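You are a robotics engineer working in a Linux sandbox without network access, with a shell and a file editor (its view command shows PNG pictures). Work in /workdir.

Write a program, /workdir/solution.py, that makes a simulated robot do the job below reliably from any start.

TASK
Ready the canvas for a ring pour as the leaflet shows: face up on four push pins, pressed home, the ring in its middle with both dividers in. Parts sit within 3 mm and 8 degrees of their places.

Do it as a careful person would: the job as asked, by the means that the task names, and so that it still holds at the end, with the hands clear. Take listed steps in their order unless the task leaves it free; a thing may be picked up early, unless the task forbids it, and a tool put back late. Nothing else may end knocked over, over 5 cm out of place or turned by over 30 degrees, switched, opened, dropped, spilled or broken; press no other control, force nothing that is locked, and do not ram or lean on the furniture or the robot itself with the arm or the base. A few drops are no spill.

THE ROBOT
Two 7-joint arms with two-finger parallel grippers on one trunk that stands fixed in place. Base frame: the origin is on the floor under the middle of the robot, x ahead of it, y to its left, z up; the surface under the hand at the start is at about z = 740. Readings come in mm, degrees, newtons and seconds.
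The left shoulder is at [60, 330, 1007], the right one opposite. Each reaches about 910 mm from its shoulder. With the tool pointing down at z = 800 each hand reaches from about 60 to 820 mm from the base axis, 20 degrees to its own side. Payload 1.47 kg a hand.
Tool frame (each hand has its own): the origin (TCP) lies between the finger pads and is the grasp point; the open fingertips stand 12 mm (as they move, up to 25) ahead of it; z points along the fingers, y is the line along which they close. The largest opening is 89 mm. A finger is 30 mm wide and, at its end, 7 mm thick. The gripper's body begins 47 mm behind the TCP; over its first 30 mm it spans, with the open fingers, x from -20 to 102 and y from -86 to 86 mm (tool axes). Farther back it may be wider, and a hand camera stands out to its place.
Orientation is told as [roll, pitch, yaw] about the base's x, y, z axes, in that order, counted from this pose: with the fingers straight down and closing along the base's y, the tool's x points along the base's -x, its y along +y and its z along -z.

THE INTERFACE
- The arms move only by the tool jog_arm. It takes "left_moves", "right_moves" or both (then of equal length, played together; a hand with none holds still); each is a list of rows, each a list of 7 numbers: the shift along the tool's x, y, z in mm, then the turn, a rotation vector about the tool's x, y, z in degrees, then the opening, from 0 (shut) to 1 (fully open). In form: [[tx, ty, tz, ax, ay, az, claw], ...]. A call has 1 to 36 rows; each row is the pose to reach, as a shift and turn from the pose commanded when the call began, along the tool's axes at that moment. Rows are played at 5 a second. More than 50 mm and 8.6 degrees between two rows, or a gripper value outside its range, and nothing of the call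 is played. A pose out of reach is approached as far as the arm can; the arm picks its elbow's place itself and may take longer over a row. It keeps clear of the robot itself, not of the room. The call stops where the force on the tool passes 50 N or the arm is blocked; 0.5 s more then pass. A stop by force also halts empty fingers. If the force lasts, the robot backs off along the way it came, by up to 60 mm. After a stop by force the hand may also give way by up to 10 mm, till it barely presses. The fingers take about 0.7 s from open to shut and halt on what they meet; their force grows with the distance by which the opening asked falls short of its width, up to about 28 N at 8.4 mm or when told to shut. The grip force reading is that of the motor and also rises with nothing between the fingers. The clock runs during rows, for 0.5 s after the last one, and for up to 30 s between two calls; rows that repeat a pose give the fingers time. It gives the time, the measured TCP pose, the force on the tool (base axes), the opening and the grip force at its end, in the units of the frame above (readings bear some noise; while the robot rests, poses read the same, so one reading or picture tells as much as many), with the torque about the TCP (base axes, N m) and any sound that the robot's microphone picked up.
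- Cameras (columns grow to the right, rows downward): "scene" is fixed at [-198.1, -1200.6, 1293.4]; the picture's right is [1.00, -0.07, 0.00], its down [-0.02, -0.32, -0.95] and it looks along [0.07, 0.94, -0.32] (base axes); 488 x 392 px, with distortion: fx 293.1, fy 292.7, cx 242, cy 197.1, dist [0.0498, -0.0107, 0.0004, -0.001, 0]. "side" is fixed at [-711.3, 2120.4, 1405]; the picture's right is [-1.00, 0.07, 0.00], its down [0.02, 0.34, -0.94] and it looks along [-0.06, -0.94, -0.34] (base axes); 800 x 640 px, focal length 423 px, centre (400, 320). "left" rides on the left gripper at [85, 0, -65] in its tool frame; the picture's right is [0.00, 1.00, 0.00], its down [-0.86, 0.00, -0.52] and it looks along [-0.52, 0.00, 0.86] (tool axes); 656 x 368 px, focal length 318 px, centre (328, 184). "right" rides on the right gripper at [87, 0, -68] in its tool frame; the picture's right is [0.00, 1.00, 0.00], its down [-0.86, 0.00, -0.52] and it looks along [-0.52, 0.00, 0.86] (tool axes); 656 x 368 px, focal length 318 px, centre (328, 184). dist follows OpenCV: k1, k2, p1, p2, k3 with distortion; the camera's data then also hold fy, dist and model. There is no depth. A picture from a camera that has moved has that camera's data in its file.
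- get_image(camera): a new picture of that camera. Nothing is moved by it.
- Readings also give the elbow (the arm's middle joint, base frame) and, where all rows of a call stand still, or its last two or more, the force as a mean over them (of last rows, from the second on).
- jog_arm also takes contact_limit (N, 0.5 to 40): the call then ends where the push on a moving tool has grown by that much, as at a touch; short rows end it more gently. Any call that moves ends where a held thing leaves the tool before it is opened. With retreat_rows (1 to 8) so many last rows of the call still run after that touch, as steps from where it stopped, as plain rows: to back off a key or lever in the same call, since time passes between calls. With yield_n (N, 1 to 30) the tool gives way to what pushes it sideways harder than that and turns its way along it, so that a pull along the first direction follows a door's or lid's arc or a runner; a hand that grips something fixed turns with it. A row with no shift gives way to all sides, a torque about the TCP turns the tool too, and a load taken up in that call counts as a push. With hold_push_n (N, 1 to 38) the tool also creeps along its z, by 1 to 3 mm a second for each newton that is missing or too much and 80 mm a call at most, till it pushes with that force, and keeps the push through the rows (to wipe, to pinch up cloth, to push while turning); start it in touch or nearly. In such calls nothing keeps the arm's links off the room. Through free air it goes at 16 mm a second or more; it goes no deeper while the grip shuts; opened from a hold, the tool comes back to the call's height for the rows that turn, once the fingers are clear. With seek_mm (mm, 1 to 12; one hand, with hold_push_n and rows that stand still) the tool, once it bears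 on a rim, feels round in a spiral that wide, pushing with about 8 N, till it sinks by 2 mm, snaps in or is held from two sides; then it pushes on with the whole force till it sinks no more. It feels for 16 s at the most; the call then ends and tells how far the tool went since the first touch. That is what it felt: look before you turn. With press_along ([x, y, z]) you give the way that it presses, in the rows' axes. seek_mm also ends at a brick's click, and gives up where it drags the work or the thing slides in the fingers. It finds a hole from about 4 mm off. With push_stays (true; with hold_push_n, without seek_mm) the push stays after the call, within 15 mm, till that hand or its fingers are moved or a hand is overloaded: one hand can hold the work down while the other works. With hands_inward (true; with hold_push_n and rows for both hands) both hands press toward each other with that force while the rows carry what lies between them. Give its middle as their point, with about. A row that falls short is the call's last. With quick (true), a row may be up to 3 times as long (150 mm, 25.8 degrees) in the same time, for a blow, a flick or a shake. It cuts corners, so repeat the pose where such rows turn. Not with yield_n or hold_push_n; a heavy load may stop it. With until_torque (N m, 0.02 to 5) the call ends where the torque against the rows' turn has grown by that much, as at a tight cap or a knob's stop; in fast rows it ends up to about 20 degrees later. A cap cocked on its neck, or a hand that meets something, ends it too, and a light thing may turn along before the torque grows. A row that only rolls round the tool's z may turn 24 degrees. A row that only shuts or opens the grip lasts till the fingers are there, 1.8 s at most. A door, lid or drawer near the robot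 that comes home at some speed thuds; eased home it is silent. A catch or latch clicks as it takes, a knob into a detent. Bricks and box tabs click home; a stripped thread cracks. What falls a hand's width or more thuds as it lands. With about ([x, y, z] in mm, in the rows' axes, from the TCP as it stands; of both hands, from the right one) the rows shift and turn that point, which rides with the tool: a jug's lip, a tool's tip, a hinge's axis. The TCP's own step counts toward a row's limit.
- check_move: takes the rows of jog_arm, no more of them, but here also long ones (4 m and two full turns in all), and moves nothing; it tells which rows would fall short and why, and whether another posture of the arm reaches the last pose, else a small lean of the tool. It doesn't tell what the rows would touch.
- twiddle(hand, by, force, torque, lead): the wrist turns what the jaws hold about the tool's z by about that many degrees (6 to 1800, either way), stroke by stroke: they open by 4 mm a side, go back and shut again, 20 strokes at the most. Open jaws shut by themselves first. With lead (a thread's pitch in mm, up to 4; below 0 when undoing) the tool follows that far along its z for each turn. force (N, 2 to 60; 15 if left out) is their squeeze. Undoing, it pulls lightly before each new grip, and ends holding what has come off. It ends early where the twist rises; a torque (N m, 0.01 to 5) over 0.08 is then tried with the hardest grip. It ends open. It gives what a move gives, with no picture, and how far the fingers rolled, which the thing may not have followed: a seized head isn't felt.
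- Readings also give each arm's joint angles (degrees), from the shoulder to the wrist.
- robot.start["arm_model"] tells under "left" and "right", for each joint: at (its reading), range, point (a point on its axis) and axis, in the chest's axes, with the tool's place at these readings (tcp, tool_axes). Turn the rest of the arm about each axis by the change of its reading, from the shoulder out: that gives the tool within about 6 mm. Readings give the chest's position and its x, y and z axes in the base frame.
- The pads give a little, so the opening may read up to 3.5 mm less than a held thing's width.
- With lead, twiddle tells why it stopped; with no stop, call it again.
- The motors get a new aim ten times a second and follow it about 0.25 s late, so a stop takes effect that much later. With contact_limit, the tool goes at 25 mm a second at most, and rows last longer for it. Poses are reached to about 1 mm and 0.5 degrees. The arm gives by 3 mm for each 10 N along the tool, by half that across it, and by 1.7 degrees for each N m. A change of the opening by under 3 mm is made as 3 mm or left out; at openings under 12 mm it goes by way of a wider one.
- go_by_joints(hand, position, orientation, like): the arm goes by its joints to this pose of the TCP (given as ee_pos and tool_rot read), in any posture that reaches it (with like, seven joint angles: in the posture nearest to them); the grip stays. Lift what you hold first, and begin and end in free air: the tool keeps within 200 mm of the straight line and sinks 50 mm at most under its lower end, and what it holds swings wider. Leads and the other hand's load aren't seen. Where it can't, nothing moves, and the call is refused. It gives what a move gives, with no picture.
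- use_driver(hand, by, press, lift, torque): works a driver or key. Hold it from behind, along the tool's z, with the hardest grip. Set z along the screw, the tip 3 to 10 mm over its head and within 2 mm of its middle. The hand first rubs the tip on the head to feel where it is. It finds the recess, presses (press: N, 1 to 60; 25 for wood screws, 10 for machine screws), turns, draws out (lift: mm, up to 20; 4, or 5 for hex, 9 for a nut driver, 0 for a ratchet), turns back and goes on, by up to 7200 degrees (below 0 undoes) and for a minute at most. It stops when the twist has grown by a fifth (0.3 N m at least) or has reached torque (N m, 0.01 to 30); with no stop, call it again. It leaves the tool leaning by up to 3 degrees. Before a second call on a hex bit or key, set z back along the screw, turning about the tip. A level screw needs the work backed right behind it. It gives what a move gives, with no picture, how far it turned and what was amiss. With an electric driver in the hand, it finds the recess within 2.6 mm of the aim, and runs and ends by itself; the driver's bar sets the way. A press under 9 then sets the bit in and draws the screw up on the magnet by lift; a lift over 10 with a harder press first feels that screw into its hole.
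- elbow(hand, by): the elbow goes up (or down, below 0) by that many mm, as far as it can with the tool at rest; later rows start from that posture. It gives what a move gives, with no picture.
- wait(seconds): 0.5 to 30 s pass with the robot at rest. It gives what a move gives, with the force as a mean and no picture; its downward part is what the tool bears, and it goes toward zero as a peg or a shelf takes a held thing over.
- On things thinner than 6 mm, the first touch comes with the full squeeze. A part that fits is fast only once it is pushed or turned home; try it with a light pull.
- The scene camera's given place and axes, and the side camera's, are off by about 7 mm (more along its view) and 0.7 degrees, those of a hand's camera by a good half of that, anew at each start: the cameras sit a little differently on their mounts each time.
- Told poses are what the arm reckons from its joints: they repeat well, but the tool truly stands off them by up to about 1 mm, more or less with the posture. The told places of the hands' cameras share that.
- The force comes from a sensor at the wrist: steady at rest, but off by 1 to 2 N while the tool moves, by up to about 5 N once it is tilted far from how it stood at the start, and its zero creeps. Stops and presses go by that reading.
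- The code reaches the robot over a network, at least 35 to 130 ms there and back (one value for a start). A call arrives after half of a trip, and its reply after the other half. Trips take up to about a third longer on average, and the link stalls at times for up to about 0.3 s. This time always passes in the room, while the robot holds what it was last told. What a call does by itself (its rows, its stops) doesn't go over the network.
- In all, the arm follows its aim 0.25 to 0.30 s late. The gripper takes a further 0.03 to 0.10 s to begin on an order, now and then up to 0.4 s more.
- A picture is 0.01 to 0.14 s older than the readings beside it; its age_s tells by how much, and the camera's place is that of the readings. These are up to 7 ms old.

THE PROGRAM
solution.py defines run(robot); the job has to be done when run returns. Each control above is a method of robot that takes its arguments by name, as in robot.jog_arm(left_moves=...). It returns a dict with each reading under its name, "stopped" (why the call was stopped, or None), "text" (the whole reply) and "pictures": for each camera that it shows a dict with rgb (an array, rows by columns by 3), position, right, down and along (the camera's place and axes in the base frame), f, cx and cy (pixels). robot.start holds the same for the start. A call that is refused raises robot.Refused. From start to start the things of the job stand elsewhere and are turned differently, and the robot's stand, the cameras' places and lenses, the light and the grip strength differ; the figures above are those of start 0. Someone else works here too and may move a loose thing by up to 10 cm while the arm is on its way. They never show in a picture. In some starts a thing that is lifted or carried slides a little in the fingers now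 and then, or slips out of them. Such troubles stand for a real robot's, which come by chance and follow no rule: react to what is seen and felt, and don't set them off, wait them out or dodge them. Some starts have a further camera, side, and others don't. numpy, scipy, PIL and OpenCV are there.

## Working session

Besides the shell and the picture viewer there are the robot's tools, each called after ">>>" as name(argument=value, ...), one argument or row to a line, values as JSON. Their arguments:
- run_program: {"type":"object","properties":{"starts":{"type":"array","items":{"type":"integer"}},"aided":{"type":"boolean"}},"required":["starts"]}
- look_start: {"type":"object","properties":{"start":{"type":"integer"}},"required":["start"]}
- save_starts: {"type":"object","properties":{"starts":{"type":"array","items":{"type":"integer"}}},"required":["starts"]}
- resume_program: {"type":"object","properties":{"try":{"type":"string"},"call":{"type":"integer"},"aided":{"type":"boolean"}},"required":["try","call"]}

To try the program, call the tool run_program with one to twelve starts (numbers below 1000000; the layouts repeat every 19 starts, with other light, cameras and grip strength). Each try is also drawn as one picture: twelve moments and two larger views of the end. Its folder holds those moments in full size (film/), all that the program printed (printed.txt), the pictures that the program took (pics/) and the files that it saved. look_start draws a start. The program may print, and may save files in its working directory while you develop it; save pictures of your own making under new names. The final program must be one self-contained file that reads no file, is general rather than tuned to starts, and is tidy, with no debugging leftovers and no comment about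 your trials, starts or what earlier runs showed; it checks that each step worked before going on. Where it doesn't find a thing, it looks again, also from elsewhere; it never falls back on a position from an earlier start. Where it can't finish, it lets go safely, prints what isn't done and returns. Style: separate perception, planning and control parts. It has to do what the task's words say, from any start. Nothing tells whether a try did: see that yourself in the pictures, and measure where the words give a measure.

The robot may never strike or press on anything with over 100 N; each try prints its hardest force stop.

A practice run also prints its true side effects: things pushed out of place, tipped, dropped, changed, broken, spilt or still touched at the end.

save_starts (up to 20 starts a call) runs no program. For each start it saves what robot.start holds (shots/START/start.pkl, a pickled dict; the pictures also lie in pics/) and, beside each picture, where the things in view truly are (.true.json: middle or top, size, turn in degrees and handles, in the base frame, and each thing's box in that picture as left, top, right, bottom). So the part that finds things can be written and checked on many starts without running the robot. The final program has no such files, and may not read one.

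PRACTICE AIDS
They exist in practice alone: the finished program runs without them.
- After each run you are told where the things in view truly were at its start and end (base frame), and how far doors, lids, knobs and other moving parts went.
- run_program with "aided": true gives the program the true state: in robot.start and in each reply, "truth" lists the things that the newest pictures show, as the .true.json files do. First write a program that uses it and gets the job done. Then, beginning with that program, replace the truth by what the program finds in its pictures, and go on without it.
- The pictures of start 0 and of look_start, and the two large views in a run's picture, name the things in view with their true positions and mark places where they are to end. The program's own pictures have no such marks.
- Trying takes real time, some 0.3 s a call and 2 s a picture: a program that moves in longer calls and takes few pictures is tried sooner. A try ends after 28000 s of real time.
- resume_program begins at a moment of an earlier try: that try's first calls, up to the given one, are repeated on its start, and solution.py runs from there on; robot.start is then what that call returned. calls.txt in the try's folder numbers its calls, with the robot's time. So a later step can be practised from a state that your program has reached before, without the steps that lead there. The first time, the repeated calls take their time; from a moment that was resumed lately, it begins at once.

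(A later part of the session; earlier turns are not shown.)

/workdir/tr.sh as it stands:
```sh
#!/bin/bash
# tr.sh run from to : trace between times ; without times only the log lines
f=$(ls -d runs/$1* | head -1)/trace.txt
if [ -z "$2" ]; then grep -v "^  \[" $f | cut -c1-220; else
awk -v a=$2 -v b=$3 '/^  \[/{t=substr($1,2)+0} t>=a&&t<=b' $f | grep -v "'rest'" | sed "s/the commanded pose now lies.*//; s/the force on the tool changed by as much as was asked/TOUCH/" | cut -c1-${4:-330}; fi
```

```bash
cd /workdir && ./tr.sh 014_start12 | grep -v "^frame\|^block\|^shown.* 0.0 \|^spots\|^calib" | cut -c1-170
```

```text
spot ring 0.6288799 0.9368610367671076 [ 337.36 -295.92  791.87]
pink [ 463.81 -200.76  806.  ] 0.6887913587022932
teal [ 462.72 -269.27  805.97] 0.9413112679143639
CHECKPOINT 1 98.8
pin [527.81 258.71 755.84] [0.99 0.03 0.1 ] 0.89
pin [477.   230.61 756.15] [-0.69 -0.72  0.11] 0.89
shifting grip 32.0 18.9 0.0 [18.2   1.46 -4.26]
last look 0.9402894973754883 [ 0. -0.  0.]
carry 1 773.6984541922827 27.69366759707077
MISS the left hand was stopped on its way
   TRUTH primed canvas [422.0, -10.0, 755.0] -90.0 0 [746.0, 764.0]
   TRUTH pouring ring [337.0, -295.0, 769.0] -119.0 0 [746.0, 792.0]
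   TRUTH pink divider [463.0, -200.0, 776.0] 0.0 0 [746.0, 806.0]
   TRUTH teal divider [463.0, -270.0, 776.0] 0.0 0 [746.0, 806.0]
   TRUTH push pin [276.0, -43.0, 755.0] 116.0 94 [743.0, 767.0]
   TRUTH push pin [335.0, 191.0, 755.0] -124.0 94 [743.0, 767.0]
   TRUTH push pin [494.0, 167.0, 755.0] -34.0 95 [742.0, 769.0]
   TRUTH push pin [480.0, 234.0, 755.0] -23.0 94 [743.0, 767.0]
   TRUTH canvas work board [400.0, -10.0, 751.0] -90.0 0 [740.0, 762.0]
   TRUTH leaflet [698.0, -84.0, 873.0] -94.0 0 [740.0, 1005.0]
pin [491.3  164.29 755.77] [-0.72 -0.68  0.09] 0.9
pin [476.62 231.46 754.83] [-0.68 -0.72  0.1 ] 0.92
passing grip 30.0 0.0
last look 0.9219859838485718 [-0. -0.  0.]
carry 1 772.9 26.89024573921563
held left [-10.17   0.09  14.65] [ 0.97 -0.   -0.23] change [-0.7   0.1  -2.65] [29.29  7.86 -5.35] 0.8
depth 11.75889555763352
held right [-0.84  1.19 34.73] [ 0. -0.  1.] change [-0.35  0.45  0.78] [0.51 0.3  1.61] 0.77
tip off [-0.5   0.23  2.24]
pressed 12.0 9.465479140740172 True
CHECKPOINT 2 238.5
pin [477.   230.83 756.23] [-0.69 -0.72  0.09] 0.89
passing grip 24.0 2.8000000000000003
last look 0.92160564661026 [-0.29 -0.3  -0.31]
carry 1 772.9 26.341293941292292
held left [-6.47  0.23 19.13] [ 1.   -0.02 -0.09] change [-0.48  0.16  1.24] [29.44 -0.28 -3.44] 0.76
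depth 9.700837703509427
held right [-0.13  0.87 37.3 ] [0.02 0.02 1.  ] change [-0.52  0.53  0.85] [-0.6   1.04 19.06] 0.77
tip off [-0.06 -0.04  1.96]
pressed 12.2 10.546783497467345 True
CHECKPOINT 3 335.2
pin [332.47 194.39 755.99] [-0.57  0.82  0.09] 0.85
passing grip 30.0 0.0
last look 0.9240691065788269 [-0.43 -0.31 -0.  ]
carry 2 772.9 26.582510374434378
held left [-11.02  -0.02  18.62] [ 1.   -0.03 -0.09] change [-1.49 -0.13  0.98] [25.17  0.01 -3.81] 0.66
depth 13.0
held right [-1.19  1.14 34.08] [0.02 0.02 1.  ] change [-0.77  1.09  1.18] [-0.93  1.57 19.  ] 0.73
tip off [ 0.18 -0.62  2.19]
pressed 12.0 8.803088029437049 True
CHECKPOINT 4 440.6
pin [272.78 -46.91 756.19] [-0.67 -0.74  0.08] 0.91
passing grip 30.0 0.0
last look 0.9200671911239624 [-0.28 -0.3  -0.32]
carry 1 772.9 26.24967200579897
MISS the left hand was stopped on its way
   TRUTH primed canvas [422.0, -9.0, 755.0] -90.0 0 [746.0, 764.0]
   TRUTH pouring ring [337.0, -295.0, 769.0] -119.0 0 [746.0, 792.0]
   TRUTH pink divider [463.0, -200.0, 776.0] 0.0 0 [746.0, 806.0]
   TRUTH teal divider [463.0, -270.0, 776.0] 0.0 0 [746.0, 806.0]
   TRUTH push pin [285.0, -28.0, 755.0] 3.0 95 [742.0, 769.0]
   TRUTH push pin [507.0, -96.0, 771.0] 101.0 1 [755.0, 787.0]
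   TRUTH push pin [336.0, 77.0, 770.0] 97.0 0 [754.0, 786.0]
   TRUTH canvas work board [400.0, -10.0, 751.0] -90.0 0 [740.0, 762.0]
   TRUTH leaflet [698.0, -84.0, 873.0] -94.0 0 [740.0, 1005.0]
pin [285.4  -24.09 756.36] [0.13 0.99 0.09] 0.92
passing grip 30.0 0.0
last look 0.9184749722480774 [-0.47  0.48 -0.33]
carry 1 772.9 26.236862826386982
held left [-11.24   0.1   18.19] [ 1.    0.01 -0.09] change [-1.28  0.2   0.37] [-23.73   0.3    2.77] 0.68
depth 13.0
held right [ 0.08  0.65 33.97] [0. 0. 1.] change [0.04 0.53 0.32] [-0.22  0.21 18.43] 0.77
tip off [-0.32 -1.14  2.39]
pressed 9.200000000000001 9.60986395745806 True
CHECKPOINT 5 578.3
canvas False 0.8141090869903564 [420.27 -11.47 764.  ] -0.1221878722911813 0.8888888888888888
MISS the right hand was stopped on its way
   TRUTH primed canvas [417.0, -13.0, 755.0] -90.0 0 [746.0, 764.0]
   TRUTH pouring ring [337.0, -295.0, 769.0] -119.0 0 [746.0, 792.0]
   TRUTH pink divider [463.0, -200.0, 776.0] 0.0 0 [746.0, 806.0]
   TRUTH teal divider [463.0, -270.0, 776.0] 0.0 0 [746.0, 806.0]
   TRUTH push pin [330.0, -98.0, 770.0] -60.0 1 [754.0, 786.0]
   TRUTH push pin [503.0, -100.0, 771.0] 101.0 1 [755.0, 787.0]
   TRUTH push pin [331.0, 74.0, 770.0] 97.0 0 [754.0, 786.0]
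   TRUTH canvas work board [400.0, -10.0, 751.0] -90.0 0 [740.0, 762.0]
   TRUTH leaflet [698.0, -84.0, 873.0] -94.0 0 [740.0, 1005.0]
canvas False 0.8206167221069336 [417.52 -12.74 764.  ] -0.20253451717385537 0.8888888888888888
MISS the left hand was stopped on its way
   TRUTH primed canvas [418.0, -41.0, 777.0] -95.0 180 [768.0, 787.0]
   TRUTH pouring ring [337.0, -295.0, 769.0] -119.0 0 [746.0, 792.0]
   TRUTH pink divider [463.0, -200.0, 776.0] 0.0 0 [746.0, 806.0]
   TRUTH teal divider [463.0, -270.0, 776.0] 0.0 0 [746.0, 806.0]
   TRUTH push pin [496.0, -135.0, 762.0] -125.0 180 [746.0, 778.0]
   TRUTH push pin [324.0, -118.0, 762.0] 74.0 178 [746.0, 779.0]
   TRUTH push pin [512.0, 37.0, 762.0] 78.0 180 [746.0, 778.0]
   TRUTH canvas work board [400.0, -10.0, 751.0] -90.0 0 [740.0, 762.0]
   TRUTH leaflet [698.0, -84.0, 873.0] -94.0 0 [740.0, 1005.0]
canvas False 0.3933458626270294 [150.29  45.68 764.  ] -0.2657545124002806 0.06944444444444445
canvas True 0.9850370287895203 [418.04 -41.33 786.05] -5.195629774848226 1.0
CHECKPOINT 6 690.2
canvas False 0.39105796813964844 [150.85  49.48 764.  ] 0.7298328369204078 0.041666666666666664
canvas True 0.9852305054664612 [417.77 -41.24 786.05] -5.187358258493792 1.0
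spot ring 0.020569561 0.0 [501.17 -75.84 832.05]
spot ring 0.63011014 0.9538641308852358 [ 337.27 -295.72  791.89]
ring [ 337.03 -295.    791.87] 0.9 -28.5
ring error [ -57.46 -260.03    5.95] -23.312641741506212
last look 0.8851156830787659 [ 0.44  0.12 -0.27]
carry 1 794.05 48.05189729682729
MISS the right hand was stopped on its way
   TRUTH primed canvas [418.0, -41.0, 777.0] -95.0 180 [768.0, 787.0]
   TRUTH pouring ring [336.0, -294.0, 769.0] -120.0 0 [746.0, 792.0]
   TRUTH pink divider [463.0, -200.0, 776.0] 0.0 0 [746.0, 806.0]
   TRUTH teal divider [463.0, -270.0, 776.0] 0.0 0 [746.0, 806.0]
   TRUTH push pin [496.0, -135.0, 762.0] -125.0 180 [746.0, 778.0]
   TRUTH push pin [324.0, -118.0, 762.0] 74.0 178 [746.0, 779.0]
   TRUTH canvas work board [400.0, -10.0, 751.0] -90.0 0 [740.0, 762.0]
   TRUTH leaflet [698.0, -84.0, 873.0] -94.0 0 [740.0, 1005.0]
carry 1 794.05 0.151897296827201
ring set [-0.26  0.01 36.85] [-0.5 -0.2  0.5]
canvas False 0.3992452323436737 [150.84  48.63 764.  ] 0.16462902810727065 0.05555555555555555
canvas True 0.9850190877914429 [418.18 -40.88 786.05] -5.180932097909065 1.0
spot ring 0.019583352 0.0 [505.58 -23.48 832.05]
spot ring 0.6254815 0.9513688029284445 [ 336.24 -295.15  791.89]
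ring [ 335.57 -294.37  791.96] 0.99 -29.5
ring error [ -59.39 -259.92    5.95] -24.31906790209094
last look 0.8852878212928772 [ 0.44  0.12 -0.27]
carry 1 794.05 48.04976402884381
ring set [-0.33  0.2  46.65] [-0.5 -0.2  0.2]
face [418.32 -40.61 786.05] -5.32032874309191 0.9375
ring [418.25 -40.01 831.19] 0.81 -5.0
ring error [-0.12  0.59 46.  ] -0.17967125690809382
CHECKPOINT 7 816.7
ring error [-0.12  0.59 46.  ] -0.17967125690809382
plate [ 462.47 -200.12  806.72] [ 1.   -0.   -0.01] [-0.01 -0.01 -1.  ] 0.8838900263923409
MISS the right hand was stopped on its way
   TRUTH primed canvas [418.0, -40.0, 777.0] -95.0 180 [768.0, 787.0]
   TRUTH pouring ring [418.0, -40.0, 809.0] -96.0 0 [786.0, 832.0]
   TRUTH pink divider [463.0, -200.0, 776.0] 0.0 0 [746.0, 806.0]
   TRUTH teal divider [463.0, -270.0, 776.0] 0.0 0 [746.0, 806.0]
   TRUTH push pin [496.0, -134.0, 762.0] -125.0 180 [746.0, 778.0]
   TRUTH push pin [324.0, -118.0, 762.0] 74.0 180 [746.0, 778.0]
   TRUTH canvas work board [400.0, -10.0, 751.0] -90.0 0 [740.0, 762.0]
   TRUTH leaflet [698.0, -84.0, 873.0] -94.0 0 [740.0, 1005.0]
canvas False 0.39843398332595825 [150.17  47.69 764.  ] -0.04959667503704376 0.027777777777777776
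canvas True 0.9843403100967407 [418.33 -40.5  786.05] -5.308271687269053 1.0
spot ring 0.62927103 0.7068066714869985 [418.04 -40.8  831.7 ]
face [418.2  -40.38 786.05] -5.319647173425445 0.9375
ring [418.09 -39.88 831.39] 0.84 -5.5
ring error [-0.15  0.49 46.  ] -0.18035282657455554
plate [ 462.95 -199.79  806.24] [ 1.    0.   -0.01] [-0.01  0.   -1.  ] 0.9137265896811535
held right [-0.18  0.03 13.12] [-0. -0.  1.] change [-0.16  0.24 -0.06] [ 0.64  0.3  -0.73] 0.88
ring [418.19 -40.18 831.67] 0.65 -5.0
off [ 0.5   0.03 12.06] [ 0.19 -0.05  0.13]
short 0.34438571454461453
face [418.31 -40.41 786.05] -5.332538492721064 0.9375
ring [418.27 -39.95 831.06] 0.79 -5.0
shown pink 1.0 84.57478302253273 0.33278774162232005 [ 0.14 -0.22  0.71]
CHECKPOINT 8 940.6
ring error [-0.08  0.45 46.  ] -0.09267848474621587
plate [ 462.09 -270.05  806.24] [1. 0. 0.] [ 0.  0. -1.] 0.9629092949756426
held right [-19.64  -0.82  14.91] [0.06 0.01 1.  ] change [-0.34 -0.61  2.04] [-0.33  3.95  0.17] 0.77
ring [417.92 -40.42 831.31] 0.65 -5.0
off [-0.22 -0.64 -2.04] [ 0.29  0.32 -0.2 ]
short 0.1613531844765248
face [418.16 -40.3  786.05] -5.328300914133534 0.9375
ring [418.08 -40.56 832.  ] 0.84 -5.0
shown pink 1.0 84.55072519081655 0.37649581033989554 [ 0.18 -0.22  1.44]
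shown teal 1.0 175.04463301401051 0.44293301391009277 [-0.01 -0.08  0.82]
CHECKPOINT 9 1010.7
ring error [-0.06 -0.26 46.  ] 0.37293392814405024
CHECKPOINT 10 1011.8
   TRUTH primed canvas [418.0, -40.0, 777.0] -95.0 180 [768.0, 787.0]
   TRUTH pouring ring [418.0, -41.0, 809.0] -95.0 0 [786.0, 832.0]
   TRUTH pink divider [418.0, -41.0, 818.0] -95.0 0 [788.0, 848.0]
   TRUTH teal divider [418.0, -41.0, 818.0] -5.0 0 [788.0, 848.0]
```

```bash
cd /workdir && ls runs/014_start8/pics/*.png | tail -22 | tr '\n' ' '; ls runs/014_start11/pics/*.png | tail -32 | head -12| tr '\n' ' '; grep -n "get_image" runs/014_start11/calls.txt | sed -n '/ 53[0-9]\./,+3p' | head
```

```text
runs/014_start8/pics/620_right.png runs/014_start8/pics/624_right.png runs/014_start8/pics/627_right.png runs/014_start8/pics/630_right.png runs/014_start8/pics/631_scene.png runs/014_start8/pics/638_right.png runs/014_start8/pics/641_right.png runs/014_start8/pics/644_right.png runs/014_start8/pics/647_right.png runs/014_start8/pics/651_right.png runs/014_start8/pics/654_right.png runs/014_start8/pics/657_right.png runs/014_start8/pics/658_scene.png runs/014_start8/pics/665_right.png runs/014_start8/pics/668_right.png runs/014_start8/pics/671_right.png runs/014_start8/pics/674_right.png runs/014_start8/pics/678_right.png runs/014_start8/pics/681_right.png runs/014_start8/pics/684_right.png runs/014_start8/pics/685_scene.png runs/014_start8/pics/692_scene.png runs/014_start11/pics/329_right.png runs/014_start11/pics/343_right.png runs/014_start11/pics/345_left.png runs/014_start11/pics/367_right.png runs/014_start11/pics/371_right.png runs/014_start11/pics/389_scene.png runs/014_start11/pics/400_right.png runs/014_start11/pics/404_right.png runs/014_start11/pics/407_right.png runs/014_start11/pics/410_right.png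 runs/014_start11/pics/415_right.png runs/014_start11/pics/420_right.png 346:346 534.9 s get_image
357:357 550.6 s get_image
361:361 554.0 s get_image
364:364 557.2 s get_image
```

```bash
cd /workdir && ls && wc -l src/*.py && cat mk.sh mkr.sh ck.sh tr.sh ms.sh ed.py && cat x1.py
```

```text
ck.sh
crop.py
e1.py
e2.py
e3.py
ed.py
kin.py
lib0.py
mk.sh
mkr.sh
mont.py
mp.py
ms.sh
off.py
ortho.py
pics
runs
shots
solution.py
src
src_bak1
start0
t1.py
t10.py
t11.py
t12.py
t13.py
t14.py
t15.py
t16.py
t16b.py
t17.py
t18.py
t2.py
t3.py
t4.py
t5.py
t6.py
t7.py
t8.py
t9.py
tab.py
tr.sh
v
x0.py
x1.py
x2.py
xr.py
   28 src/a_const.py
   16 src/a_head.py
   64 src/b_geom.py
  275 src/c_vision.py
  379 src/d_parts.py
   96 src/e_kin.py
  238 src/f_plan.py
  236 src/g_arm.py
  671 src/h_job.py
   30 src/z_trace.py
 2033 total
#!/bin/bash
cat src/a_head.py src/a_const.py src/b_geom.py src/c_vision.py src/d_parts.py src/e_kin.py src/f_plan.py src/g_arm.py src/z_trace.py "$@" > solution.py
python -c "import ast;ast.parse(open('solution.py').read())"
#!/bin/bash
# mkr.sh run checkpoint [last step] : build a solution that resumes there
d=$(ls -d /workdir/runs/$1* | head -1)
sed "s#cell=Cell(robot)#cell=restore(robot,'$d/ck_$2.pkl')#; s#for k,step in enumerate(steps):#for k,step in list(enumerate(steps))[$2:${3:-99}]:#" x1.py > xr.py
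./mk.sh src/h_job.py xr.py; basename $d; ./ck.sh $1 $2
#!/bin/bash
# ck.sh run name : call number of a checkpoint
d=$(ls -d runs/$1* | head -1); t=$(grep "CHECKPOINT $2 " $d/trace.txt | awk '{print $3}'); grep " $t s wait" $d/calls.txt
#!/bin/bash
# tr.sh run from to : trace between times ; without times only the log lines
f=$(ls -d runs/$1* | head -1)/trace.txt
if [ -z "$2" ]; then grep -v "^  \[" $f | cut -c1-220; else
awk -v a=$2 -v b=$3 '/^  \[/{t=substr($1,2)+0} t>=a&&t<=b' $f | grep -v "'rest'" | sed "s/the commanded pose now lies.*//; s/the force on the tool changed by as much as was asked/TOUCH/" | cut -c1-${4:-330}; fi
#!/bin/bash
# ms.sh run : context of each miss
for d in $(ls -dv runs/$1*); do f=$d/trace.txt; grep -q "^MISS" $f || continue; echo "=== $d"; grep -B${2:-3} -A${3:-0} "^MISS" $f | sed "s/the commanded pose.*//; s/ T \[[^]]*\]//; s/lag  //" | cut -c1-260; done
def sub(f,a,b):
    f='/workdir/src/'+f+'.py'
    s=open(f).read(); assert s.count(a)==1,(f,s.count(a),a); open(f,'w').write(s.replace(a,b))
def between(f,a,b,new):
    """replace from the start of a up to (not including) b"""
    f='/workdir/src/'+f+'.py'
    s=open(f).read(); assert s.count(a)==1,(f,s.count(a),a); i=s.index(a); j=s.index(b,i+1) if b else len(s)
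    open(f,'w').write(s[:i]+new+s[j:])
def run(robot):
    cell=Cell(robot)
    steps=[Survey(cell)]+[SetPin(cell,c) for c in Scene.CORNERS]+[TurnCanvas(cell),SetRing(cell),SetDivider(cell,"pink"),SetDivider(cell,"teal"),CheckRing(cell)]
    for k,step in enumerate(steps):
        if k: checkpoint(cell,k)
        why=step.perform()
        if why: print('not done',step.what,why); break
    else: checkpoint(cell,len(steps))
    for a in cell.arms: cell.park(a)
    truth(robot,'')
```

```bash
cd /workdir && cat src/a_head.py src/a_const.py src/b_geom.py src/c_vision.py
```

```text
"""Ready a canvas for a ring pour.

One hand picks each lying push pin and passes it to the other, which presses it into a corner of
the frame. The hands then turn the canvas over between them, the ring goes into the middle, and
the pink and the teal divider go into the ring. All lengths are mm, in the robot's base frame.
"""
import copy
from dataclasses import dataclass

import cv2
import numpy as np
from scipy import ndimage
from scipy.optimize import least_squares
from scipy.spatial import cKDTree
from scipy.spatial.transform import Rotation

# The things of the job
TABLE_Z, BOARD_Z = 740.0, 746.0
BOARD_HALF = np.array([167.5, 380.0])
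BLOCK_HALF, BLOCK_HEIGHT = 42.0, 12.0
BLOCK_ON_BOARD = 230.0                      # how far the wooden block stands left of the board's middle
CANVAS_HALF, CANVAS_HEIGHT = 101.6, 18.0
WOOD_HALF, WELL_HALF, HOLE_HALF = 92.6, 73.5, 86.3
CLOTH = 1.5
PIN_PROFILE = np.array([[-20.5, 7.95], [-17.6, 7.95], [-15.2, 5.7],    # (place on the axis, radius), head first
                        [-4.0, 6.0], [-1.55, 9.45], [1.55, 9.45]])
PIN_HEAD, (PIN_SEAT, PIN_RADIUS), PIN_TIP = PIN_PROFILE[0, 0], PIN_PROFILE[-1], 11.55
PIN_LENGTH = PIN_SEAT - PIN_HEAD            # what stands out of the frame
RING_RADIUS, RING_BORE, RING_HEIGHT = 28.9, 26.1, 46.0
RIB_HALF, RIB_SPAN = 4.0, (22.0, 25.0)        # the ribs to each side of a groove, at the ring's top
DIVIDER_HALF, DIVIDER_HEIGHT, DIVIDER_THICKNESS = 25.5, 60.0, 2.4
DIVIDER_TOP = 61.6                          # how high it stands over the canvas when it is in
DIVIDER_TURNS = {"pink": -90.0, "teal": 0.0}    # the way that each runs across the canvas
STAND_HALF, STAND_HEIGHT = (35.5, 16.0), 16.0

# The grippers
FULL_OPENING = 89.0
PAD_HALF = 15.0
FINGER_REACH = np.array([[0, 19, 30, 45, 60, 70, 89], [24.5, 25.3, 25.1, 23.7, 21.2, 18.8, 12.5]])
CAMERA_PLACE = np.array([86.0, 0.0, -66.5])
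CAMERA_SIGHT = np.array([-0.517, 0.0, 0.856])
TRAVEL_Z = 880.0


# ======================================================================================
# Geometry
# ======================================================================================

EX, EY, EZ = np.eye(3)
TOOL_DOWN = np.diag([-1.0, 1.0, -1.0])


class Miss(Exception):
    """A step went wrong, and may be tried again after a new look."""


def unit(v):
    v = np.asarray(v, float)
    return v / np.linalg.norm(v)


def heading(degrees):
    a = np.radians(degrees)
    return np.array([np.cos(a), np.sin(a), 0.0])


def bearing(v):
    return np.degrees(np.arctan2(v[1], v[0]))


def wrap(degrees, period=360.0):
    return (degrees + period / 2) % period - period / 2


def turn(axis, degrees):
    return Rotation.from_rotvec(unit(axis) * np.radians(degrees)).as_matrix()


def rotvec(matrix):
    return Rotation.from_matrix(matrix).as_rotvec(degrees=True)


def frame(z, x):
    """Axes (as columns) with the given z, and x as near to the given one as may be."""
    z = unit(z)
    x = unit(x - z * np.dot(x, z))
    return np.column_stack([x, np.cross(z, x), z])


def tool_axes(yaw, pitch=0.0, roll=0.0):
    return Rotation.from_euler("xyz", [roll, pitch, yaw], degrees=True).as_matrix() @ TOOL_DOWN


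def at_height(point, z):
    return np.array([point[0], point[1], z], float)




def level(v):
    return unit(at_height(v, 0.0))


def gap(a, b):
    """The distance between two places, seen from above."""
    return np.linalg.norm((np.asarray(a) - b)[..., :2], axis=-1)


# ======================================================================================
# Perception: cameras
# ======================================================================================

class Mount:
    """How a hand camera truly sits, as a correction to what the robot tells of it."""

    SPREAD = np.array([4.0, 4.0, 6.0, 0.6, 0.6, 0.6, 0.01])

    def __init__(self):
        self.error = np.zeros(7)    # shift, turn (degrees), relative focal length
        self.gains = np.ones(3, np.float32)    # white balance


class View:
    """A picture, with its camera's place and the corners of the gripper's parts that stand before it."""

    def __init__(self, picture, mount, offset=0.0, fingers=()):
        rgb = np.asarray(picture["rgb"])
        self.focal, self.centre = float(picture["f"]), np.array([picture["cx"], picture["cy"]], float)
        if picture.get("dist") is not None:
            lens = np.array([[self.focal, 0, self.centre[0]], [0, picture.get("fy", self.focal), self.centre[1]], [0, 0, 1]])
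            ideal = lens.copy()
            ideal[1, 1] = self.focal
            rgb = cv2.undistort(rgb, lens, np.asarray(picture["dist"], float), None, ideal)
        self.rgb = rgb.astype(np.float32)
        self.told_position = np.array(picture["position"], float) - offset
        self.told_axes = Rotation.from_matrix(
            np.column_stack([picture["right"], picture["down"], picture["along"]])).as_matrix()
        self.grey = self.rgb.mean(axis=2)
        shades = np.log(cv2.GaussianBlur(self.rgb, (0, 0), 0.7) * mount.gains + 8)
        self.red, self.blue = shades[..., 0] - shades[..., 1], shades[..., 2] - shades[..., 1]    # each against green
        self.mount, self.fingers = mount, fingers

    def camera(self):
        error = self.mount.error
        axes = self.told_axes @ Rotation.from_rotvec(error[3:6], degrees=True).as_matrix()
        return self.told_position + self.told_axes @ error[:3], axes, self.focal * (1 + error[6])

    @property
    def position(self):
        return self.camera()[0]

    def project(self, points):
        position, axes, focal = self.camera()
        local = (np.asarray(points) - position) @ axes
        return self.centre - 0.5 + focal * local[..., :2] / np.maximum(local[..., 2:], 1.0)

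    def scale(self, point):
        """Pixels to a mm at that place."""
        return self.focal / np.linalg.norm(point - self.position)

    def rays(self, pixels):
        _, axes, focal = self.camera()
        flat = (np.asarray(pixels, float) - self.centre + 0.5) / focal
        rays = np.concatenate([flat, np.ones_like(flat[..., :1])], -1) @ axes.T
        return rays / np.linalg.norm(rays, axis=-1, keepdims=True)

    def on_level(self, pixels, z):
        rays, position = self.rays(pixels), self.position
        return position + rays * (z - position[2]) / np.minimum(rays[..., 2:], -1e-3)

    def holds(self, pixels, border=3):
        height, width = self.rgb.shape[:2]
        return ((pixels[..., 0] > border) & (pixels[..., 0] < width - 1 - border)
                & (pixels[..., 1] > border) & (pixels[..., 1] < height - 1 - border))

    def plan(self, image, centre, reach, step, fill=0.0):
        """The image as a square map of the level through centre: rows along x, columns along y."""
        ticks = np.arange(-reach, reach + step / 2, step)
        grid = np.stack(np.meshgrid(ticks, ticks, [0.0], indexing="ij"), -1)[:, :, 0] + centre
        pixels = self.project(grid).astype(np.float32)
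        return cv2.remap(image, pixels[..., 0], pixels[..., 1], cv2.INTER_LINEAR, borderValue=fill), grid

    def colours(self, pixels):
        return np.stack([sample(self.rgb[..., c], pixels) for c in range(3)], -1)

    def cover(self, hulls, shape, origin=(0, 0)):
        """The pixels that convex solids cover."""
        mask = np.zeros(shape, np.uint8)
        for hull in hulls:
            corners = np.round(np.clip(self.project(hull) - origin, -3000, 3000) * 8).astype(np.int32)
            cv2.fillConvexPoly(mask, cv2.convexHull(corners), 1, shift=3)
        return mask

    def on_finger(self, pixels):
        """Whether pixels are as dark as the grippers' fingers."""
        return sample(self.grey, pixels) < 0.33 * np.median(self.grey)


def sample(image, pixels):
    return ndimage.map_coordinates(image, [pixels[..., 1], pixels[..., 0]], order=1, mode="nearest")


def find_edges(view, image, points, tangents, outwards, reach, least):
    """Where the image rises most steeply, going outwards across a model's edge.

    Gives the pixels, the edge's normals in the picture, and which of the points have such a rise.
    """
    pixels = view.project(points)
    along = view.project(points + 0.1 * tangents) - pixels
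    along /= np.linalg.norm(along, axis=1, keepdims=True) + 1e-9
    normals = along[:, ::-1] * [1, -1]
    normals *= np.sign(np.sum(normals * (view.project(points + 0.1 * outwards) - pixels), 1))[:, None]
    steps = np.arange(-reach - 3, reach + 3.01, 0.25)
    spots = (pixels[:, None, None] + normals[:, None, None] * steps[:, None, None]
             + along[:, None, None] * np.arange(-1.5, 1.6, 1.0)[:, None])
    slope = 4 * ndimage.gaussian_filter1d(sample(image, spots).mean(2), 3.0, axis=1, order=1, mode="nearest")
    peak = 12 + np.argmax(slope[:, 12:-12], axis=1)
    before, top, after = (slope[np.arange(len(peak)), peak + k] for k in (-1, 0, 1))
    offset = steps[peak] + 0.125 * np.clip((after - before) / np.maximum(2 * top - before - after, 1e-9), -1, 1)
    found = pixels + normals * offset[:, None]
    return found, normals, (top > least) & (top >= before) & (top >= after) & view.holds(found)


def colour_step(view, found, normals):
    """Moves edge pixels to where the colour is half way between that of the two sides."""
    steps = np.arange(-2.5, 2.51, 0.25)
    colours = view.colours(found[:, None] + normals[:, None] * steps[:, None])
    change = colours[:, -1] - colours[:, 0]
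    share = np.sum((colours - colours[:, :1]) * change[:, None], -1) / (np.sum(change ** 2, -1)[:, None] + 1e-6)
    return found + normals * (2.625 - 0.25 * np.clip(share, 0, 1).sum(1))[:, None]


def edge_misfit(view, points, found, normals):
    return np.sum((view.project(points) - found) * normals, axis=1)


# ======================================================================================
# Perception: the canvas
# ======================================================================================

class Square:
    """A level square: the middle of its top face, and its turn."""

    def __init__(self, centre, yaw):
        self.centre, self.yaw = np.array(centre, float), float(yaw)

    @property
    def axes(self):
        return turn(EZ, self.yaw)

    def moved(self, by):
        return Square(self.centre + by[:3], self.yaw + by[3])

    def point(self, x, y, z=0.0):
        return self.centre + self.axes @ [x, y, z]

    def local(self, points):
        return (np.asarray(points) - self.centre) @ self.axes

    def within(self, point, half):
        return bool(np.all(np.abs(self.local(point)[:2]) < half))

    def top(self, half, inner=-1.0):
        """Points all over a top face of that half size, leaving out a hole of the half size inner."""
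        ticks = [np.linspace(-h, h, int(h / 2) + 2) for h in np.broadcast_to(half, 2)]
        grid = np.stack(np.meshgrid(*ticks, [0.0]), -1).reshape(-1, 3)
        return self.centre + grid[np.abs(grid).max(1) > inner] @ self.axes.T

    def outline(self, half, count=18):
        """Points round a square of that half side, with their tangents and outward directions."""
        spots = np.linspace(-half + 8, half - 8, count)
        outwards = np.repeat([heading(self.yaw + 90 * k) for k in range(4)], count, axis=0)
        tangents = np.cross(EZ, outwards)
        return self.centre + half * outwards + np.tile(spots, 4)[:, None] * tangents, tangents, outwards


def match_square(view, image, z, zones, step=3.0):
    """The best match of a square pattern on a level. zones: (from, to, value) by distance from its middle."""
    middle = view.on_level(view.centre, z)
    plan, grid = view.plan(image, middle, 450, step, fill=float(np.median(image)))
    size = int(max(zone[1] for zone in zones) * 1.42 / step)
    ticks = np.arange(-size, size + 1) * step
    x, y = np.meshgrid(ticks, ticks, indexing="ij")
    best = (-1.0, None)
    for yaw in range(-45, 45, 3):
        c, s, _ = heading(yaw)
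        distance = np.maximum(abs(x * c + y * s), abs(y * c - x * s))
        pattern, mask = np.zeros(x.shape, np.float32), np.zeros(x.shape, np.float32)
        for near, far, value in zones:
            zone = (distance >= near) & (distance < far)
            pattern[zone], mask[zone] = value, 1
        pattern = (pattern - pattern[mask > 0].mean()) * mask
        total, squares = (cv2.matchTemplate(p, mask, cv2.TM_CCORR) for p in (plan, plan * plan))
        spread = np.maximum(squares - total * total / mask.sum(), 0) + mask.sum() * 0.03 ** 2
        score = cv2.matchTemplate(plan, pattern, cv2.TM_CCORR) / np.sqrt(spread * np.sum(pattern ** 2))
        i, j = np.unravel_index(np.argmax(score), score.shape)
        if score[i, j] > best[0]:
            best = (float(score[i, j]), Square(grid[i + size, j + size], yaw))
    return best


def spot_frame(view):
    """The face-down canvas, roughly: a wooden square between white cloth. Gives (score, square)."""
    return match_square(view, view.red - view.blue, BOARD_Z + CANVAS_HEIGHT,
                        [(0, WELL_HALF - 12, 0.0), (WELL_HALF + 2, WOOD_HALF - 2, 1.0), (WOOD_HALF + 2, 108, -0.1)])


def spot_face(view):
    """The face-up canvas, roughly: a plain white square on the blue board. Gives (score, square)."""
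    shade = np.log(np.maximum(view.grey, np.percentile(view.grey, 40)) + 8)
    return match_square(view, shade, BOARD_Z + PIN_LENGTH + CANVAS_HEIGHT,
                        [(55, CANVAS_HALF - 3, 1.0), (CANVAS_HALF + 4, CANVAS_HALF + 18, 0.0)])


def spot_block(view):
    """The wooden block on the blue board, roughly. Gives (score, square)."""
    return match_square(view, view.blue, BOARD_Z + BLOCK_HEIGHT,
                        [(0, BLOCK_HALF - 2, 0.0), (BLOCK_HALF + 6, BLOCK_HALF + 26, 1.0)])


def frame_edges(view, square, reach):
    """Where the wood of the frame meets the cloth that is folded over it."""
    points, tangents, outwards = square.outline(WOOD_HALF)
    found, normals, good = find_edges(view, np.log(view.rgb[..., 2] + 8), points, tangents, outwards, reach, 0.05)
    warmth, grey = view.red - view.blue, view.grey
    inner, outer = (view.project(points + d * outwards) - view.project(points) + found for d in (-4.0, 4.0))
    good &= (sample(warmth, inner) - sample(warmth, outer) > 0.15) & (sample(grey, inner) > 0.4 * sample(grey, outer))
    return square.local(points), found, normals, good


def edges_on_board(view, square, reach, half, height):
    """The outline of a box against the board: its far top edges and its near bottom edges."""
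    points, tangents, outwards = square.outline(half)
    points[np.sum((view.position - points) * outwards, 1) > 0, 2] -= height
    blueness = view.blue - view.red
    found, normals, good = find_edges(view, blueness, points, tangents, outwards, reach, 0.025)
    found = colour_step(view, found, normals)
    good &= (sample(blueness, found + 4 * normals) > 0.1) & ~view.on_finger(found - 3 * normals)
    return square.local(points), found, normals, good


def block_edges(view, square, reach):
    return edges_on_board(view, square, reach, BLOCK_HALF, BLOCK_HEIGHT)


def face_edges(view, square, reach):
    return edges_on_board(view, square, reach, CANVAS_HALF, CANVAS_HEIGHT)


def fit_square(views, square, edges_of, reaches=(7, 3), mounts=(), loose=(1, 1, 0, 1)):
    """Fits a square, and the given mounts with it, to its edges in the views. loose: which of x, y, z, yaw.

    Gives the square and the share of its outline that was seen where it should be.
    """
    for reach in reaches:
        edges = [edges_of(view, square, reach) for view in views]
        begin = square

        def misfit(x):
            for k, mount in enumerate(mounts):
                mount.error = x[4 + 7 * k:11 + 7 * k].copy()
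            trial = begin.moved(x[:4] * loose)
            parts = [edge_misfit(view, trial.centre + points @ trial.axes.T, found, normals)[good]
                     for view, (points, found, normals, good) in zip(views, edges)]
            parts += [mount.error / Mount.SPREAD for mount in mounts]
            return np.concatenate(parts + [0.02 * x[:4]])

        guess = np.concatenate([np.zeros(4)] + [mount.error for mount in mounts])
        scale = np.concatenate([np.ones(4)] + [Mount.SPREAD for _ in mounts])
        x = least_squares(misfit, guess, loss="soft_l1", f_scale=0.7, x_scale=scale).x
        errors = misfit(x)[:sum(edge[3].sum() for edge in edges)]
        square = begin.moved(x[:4] * loose)
    return square, np.sum(np.abs(errors) < 1.2) / sum(len(edge[3]) for edge in edges)


def white_balance(views, square):
    """The gains that make the cloth inside the frame white."""
    points = np.concatenate([square.outline(half)[0] for half in (20, 35, 50)]) - [0, 0, 16]
    colours = np.concatenate([view.colours(view.project(points)) for view in views])
    white = np.median(colours / colours.mean(axis=1, keepdims=True), axis=0)
    return (1 / white).astype(np.float32)
```

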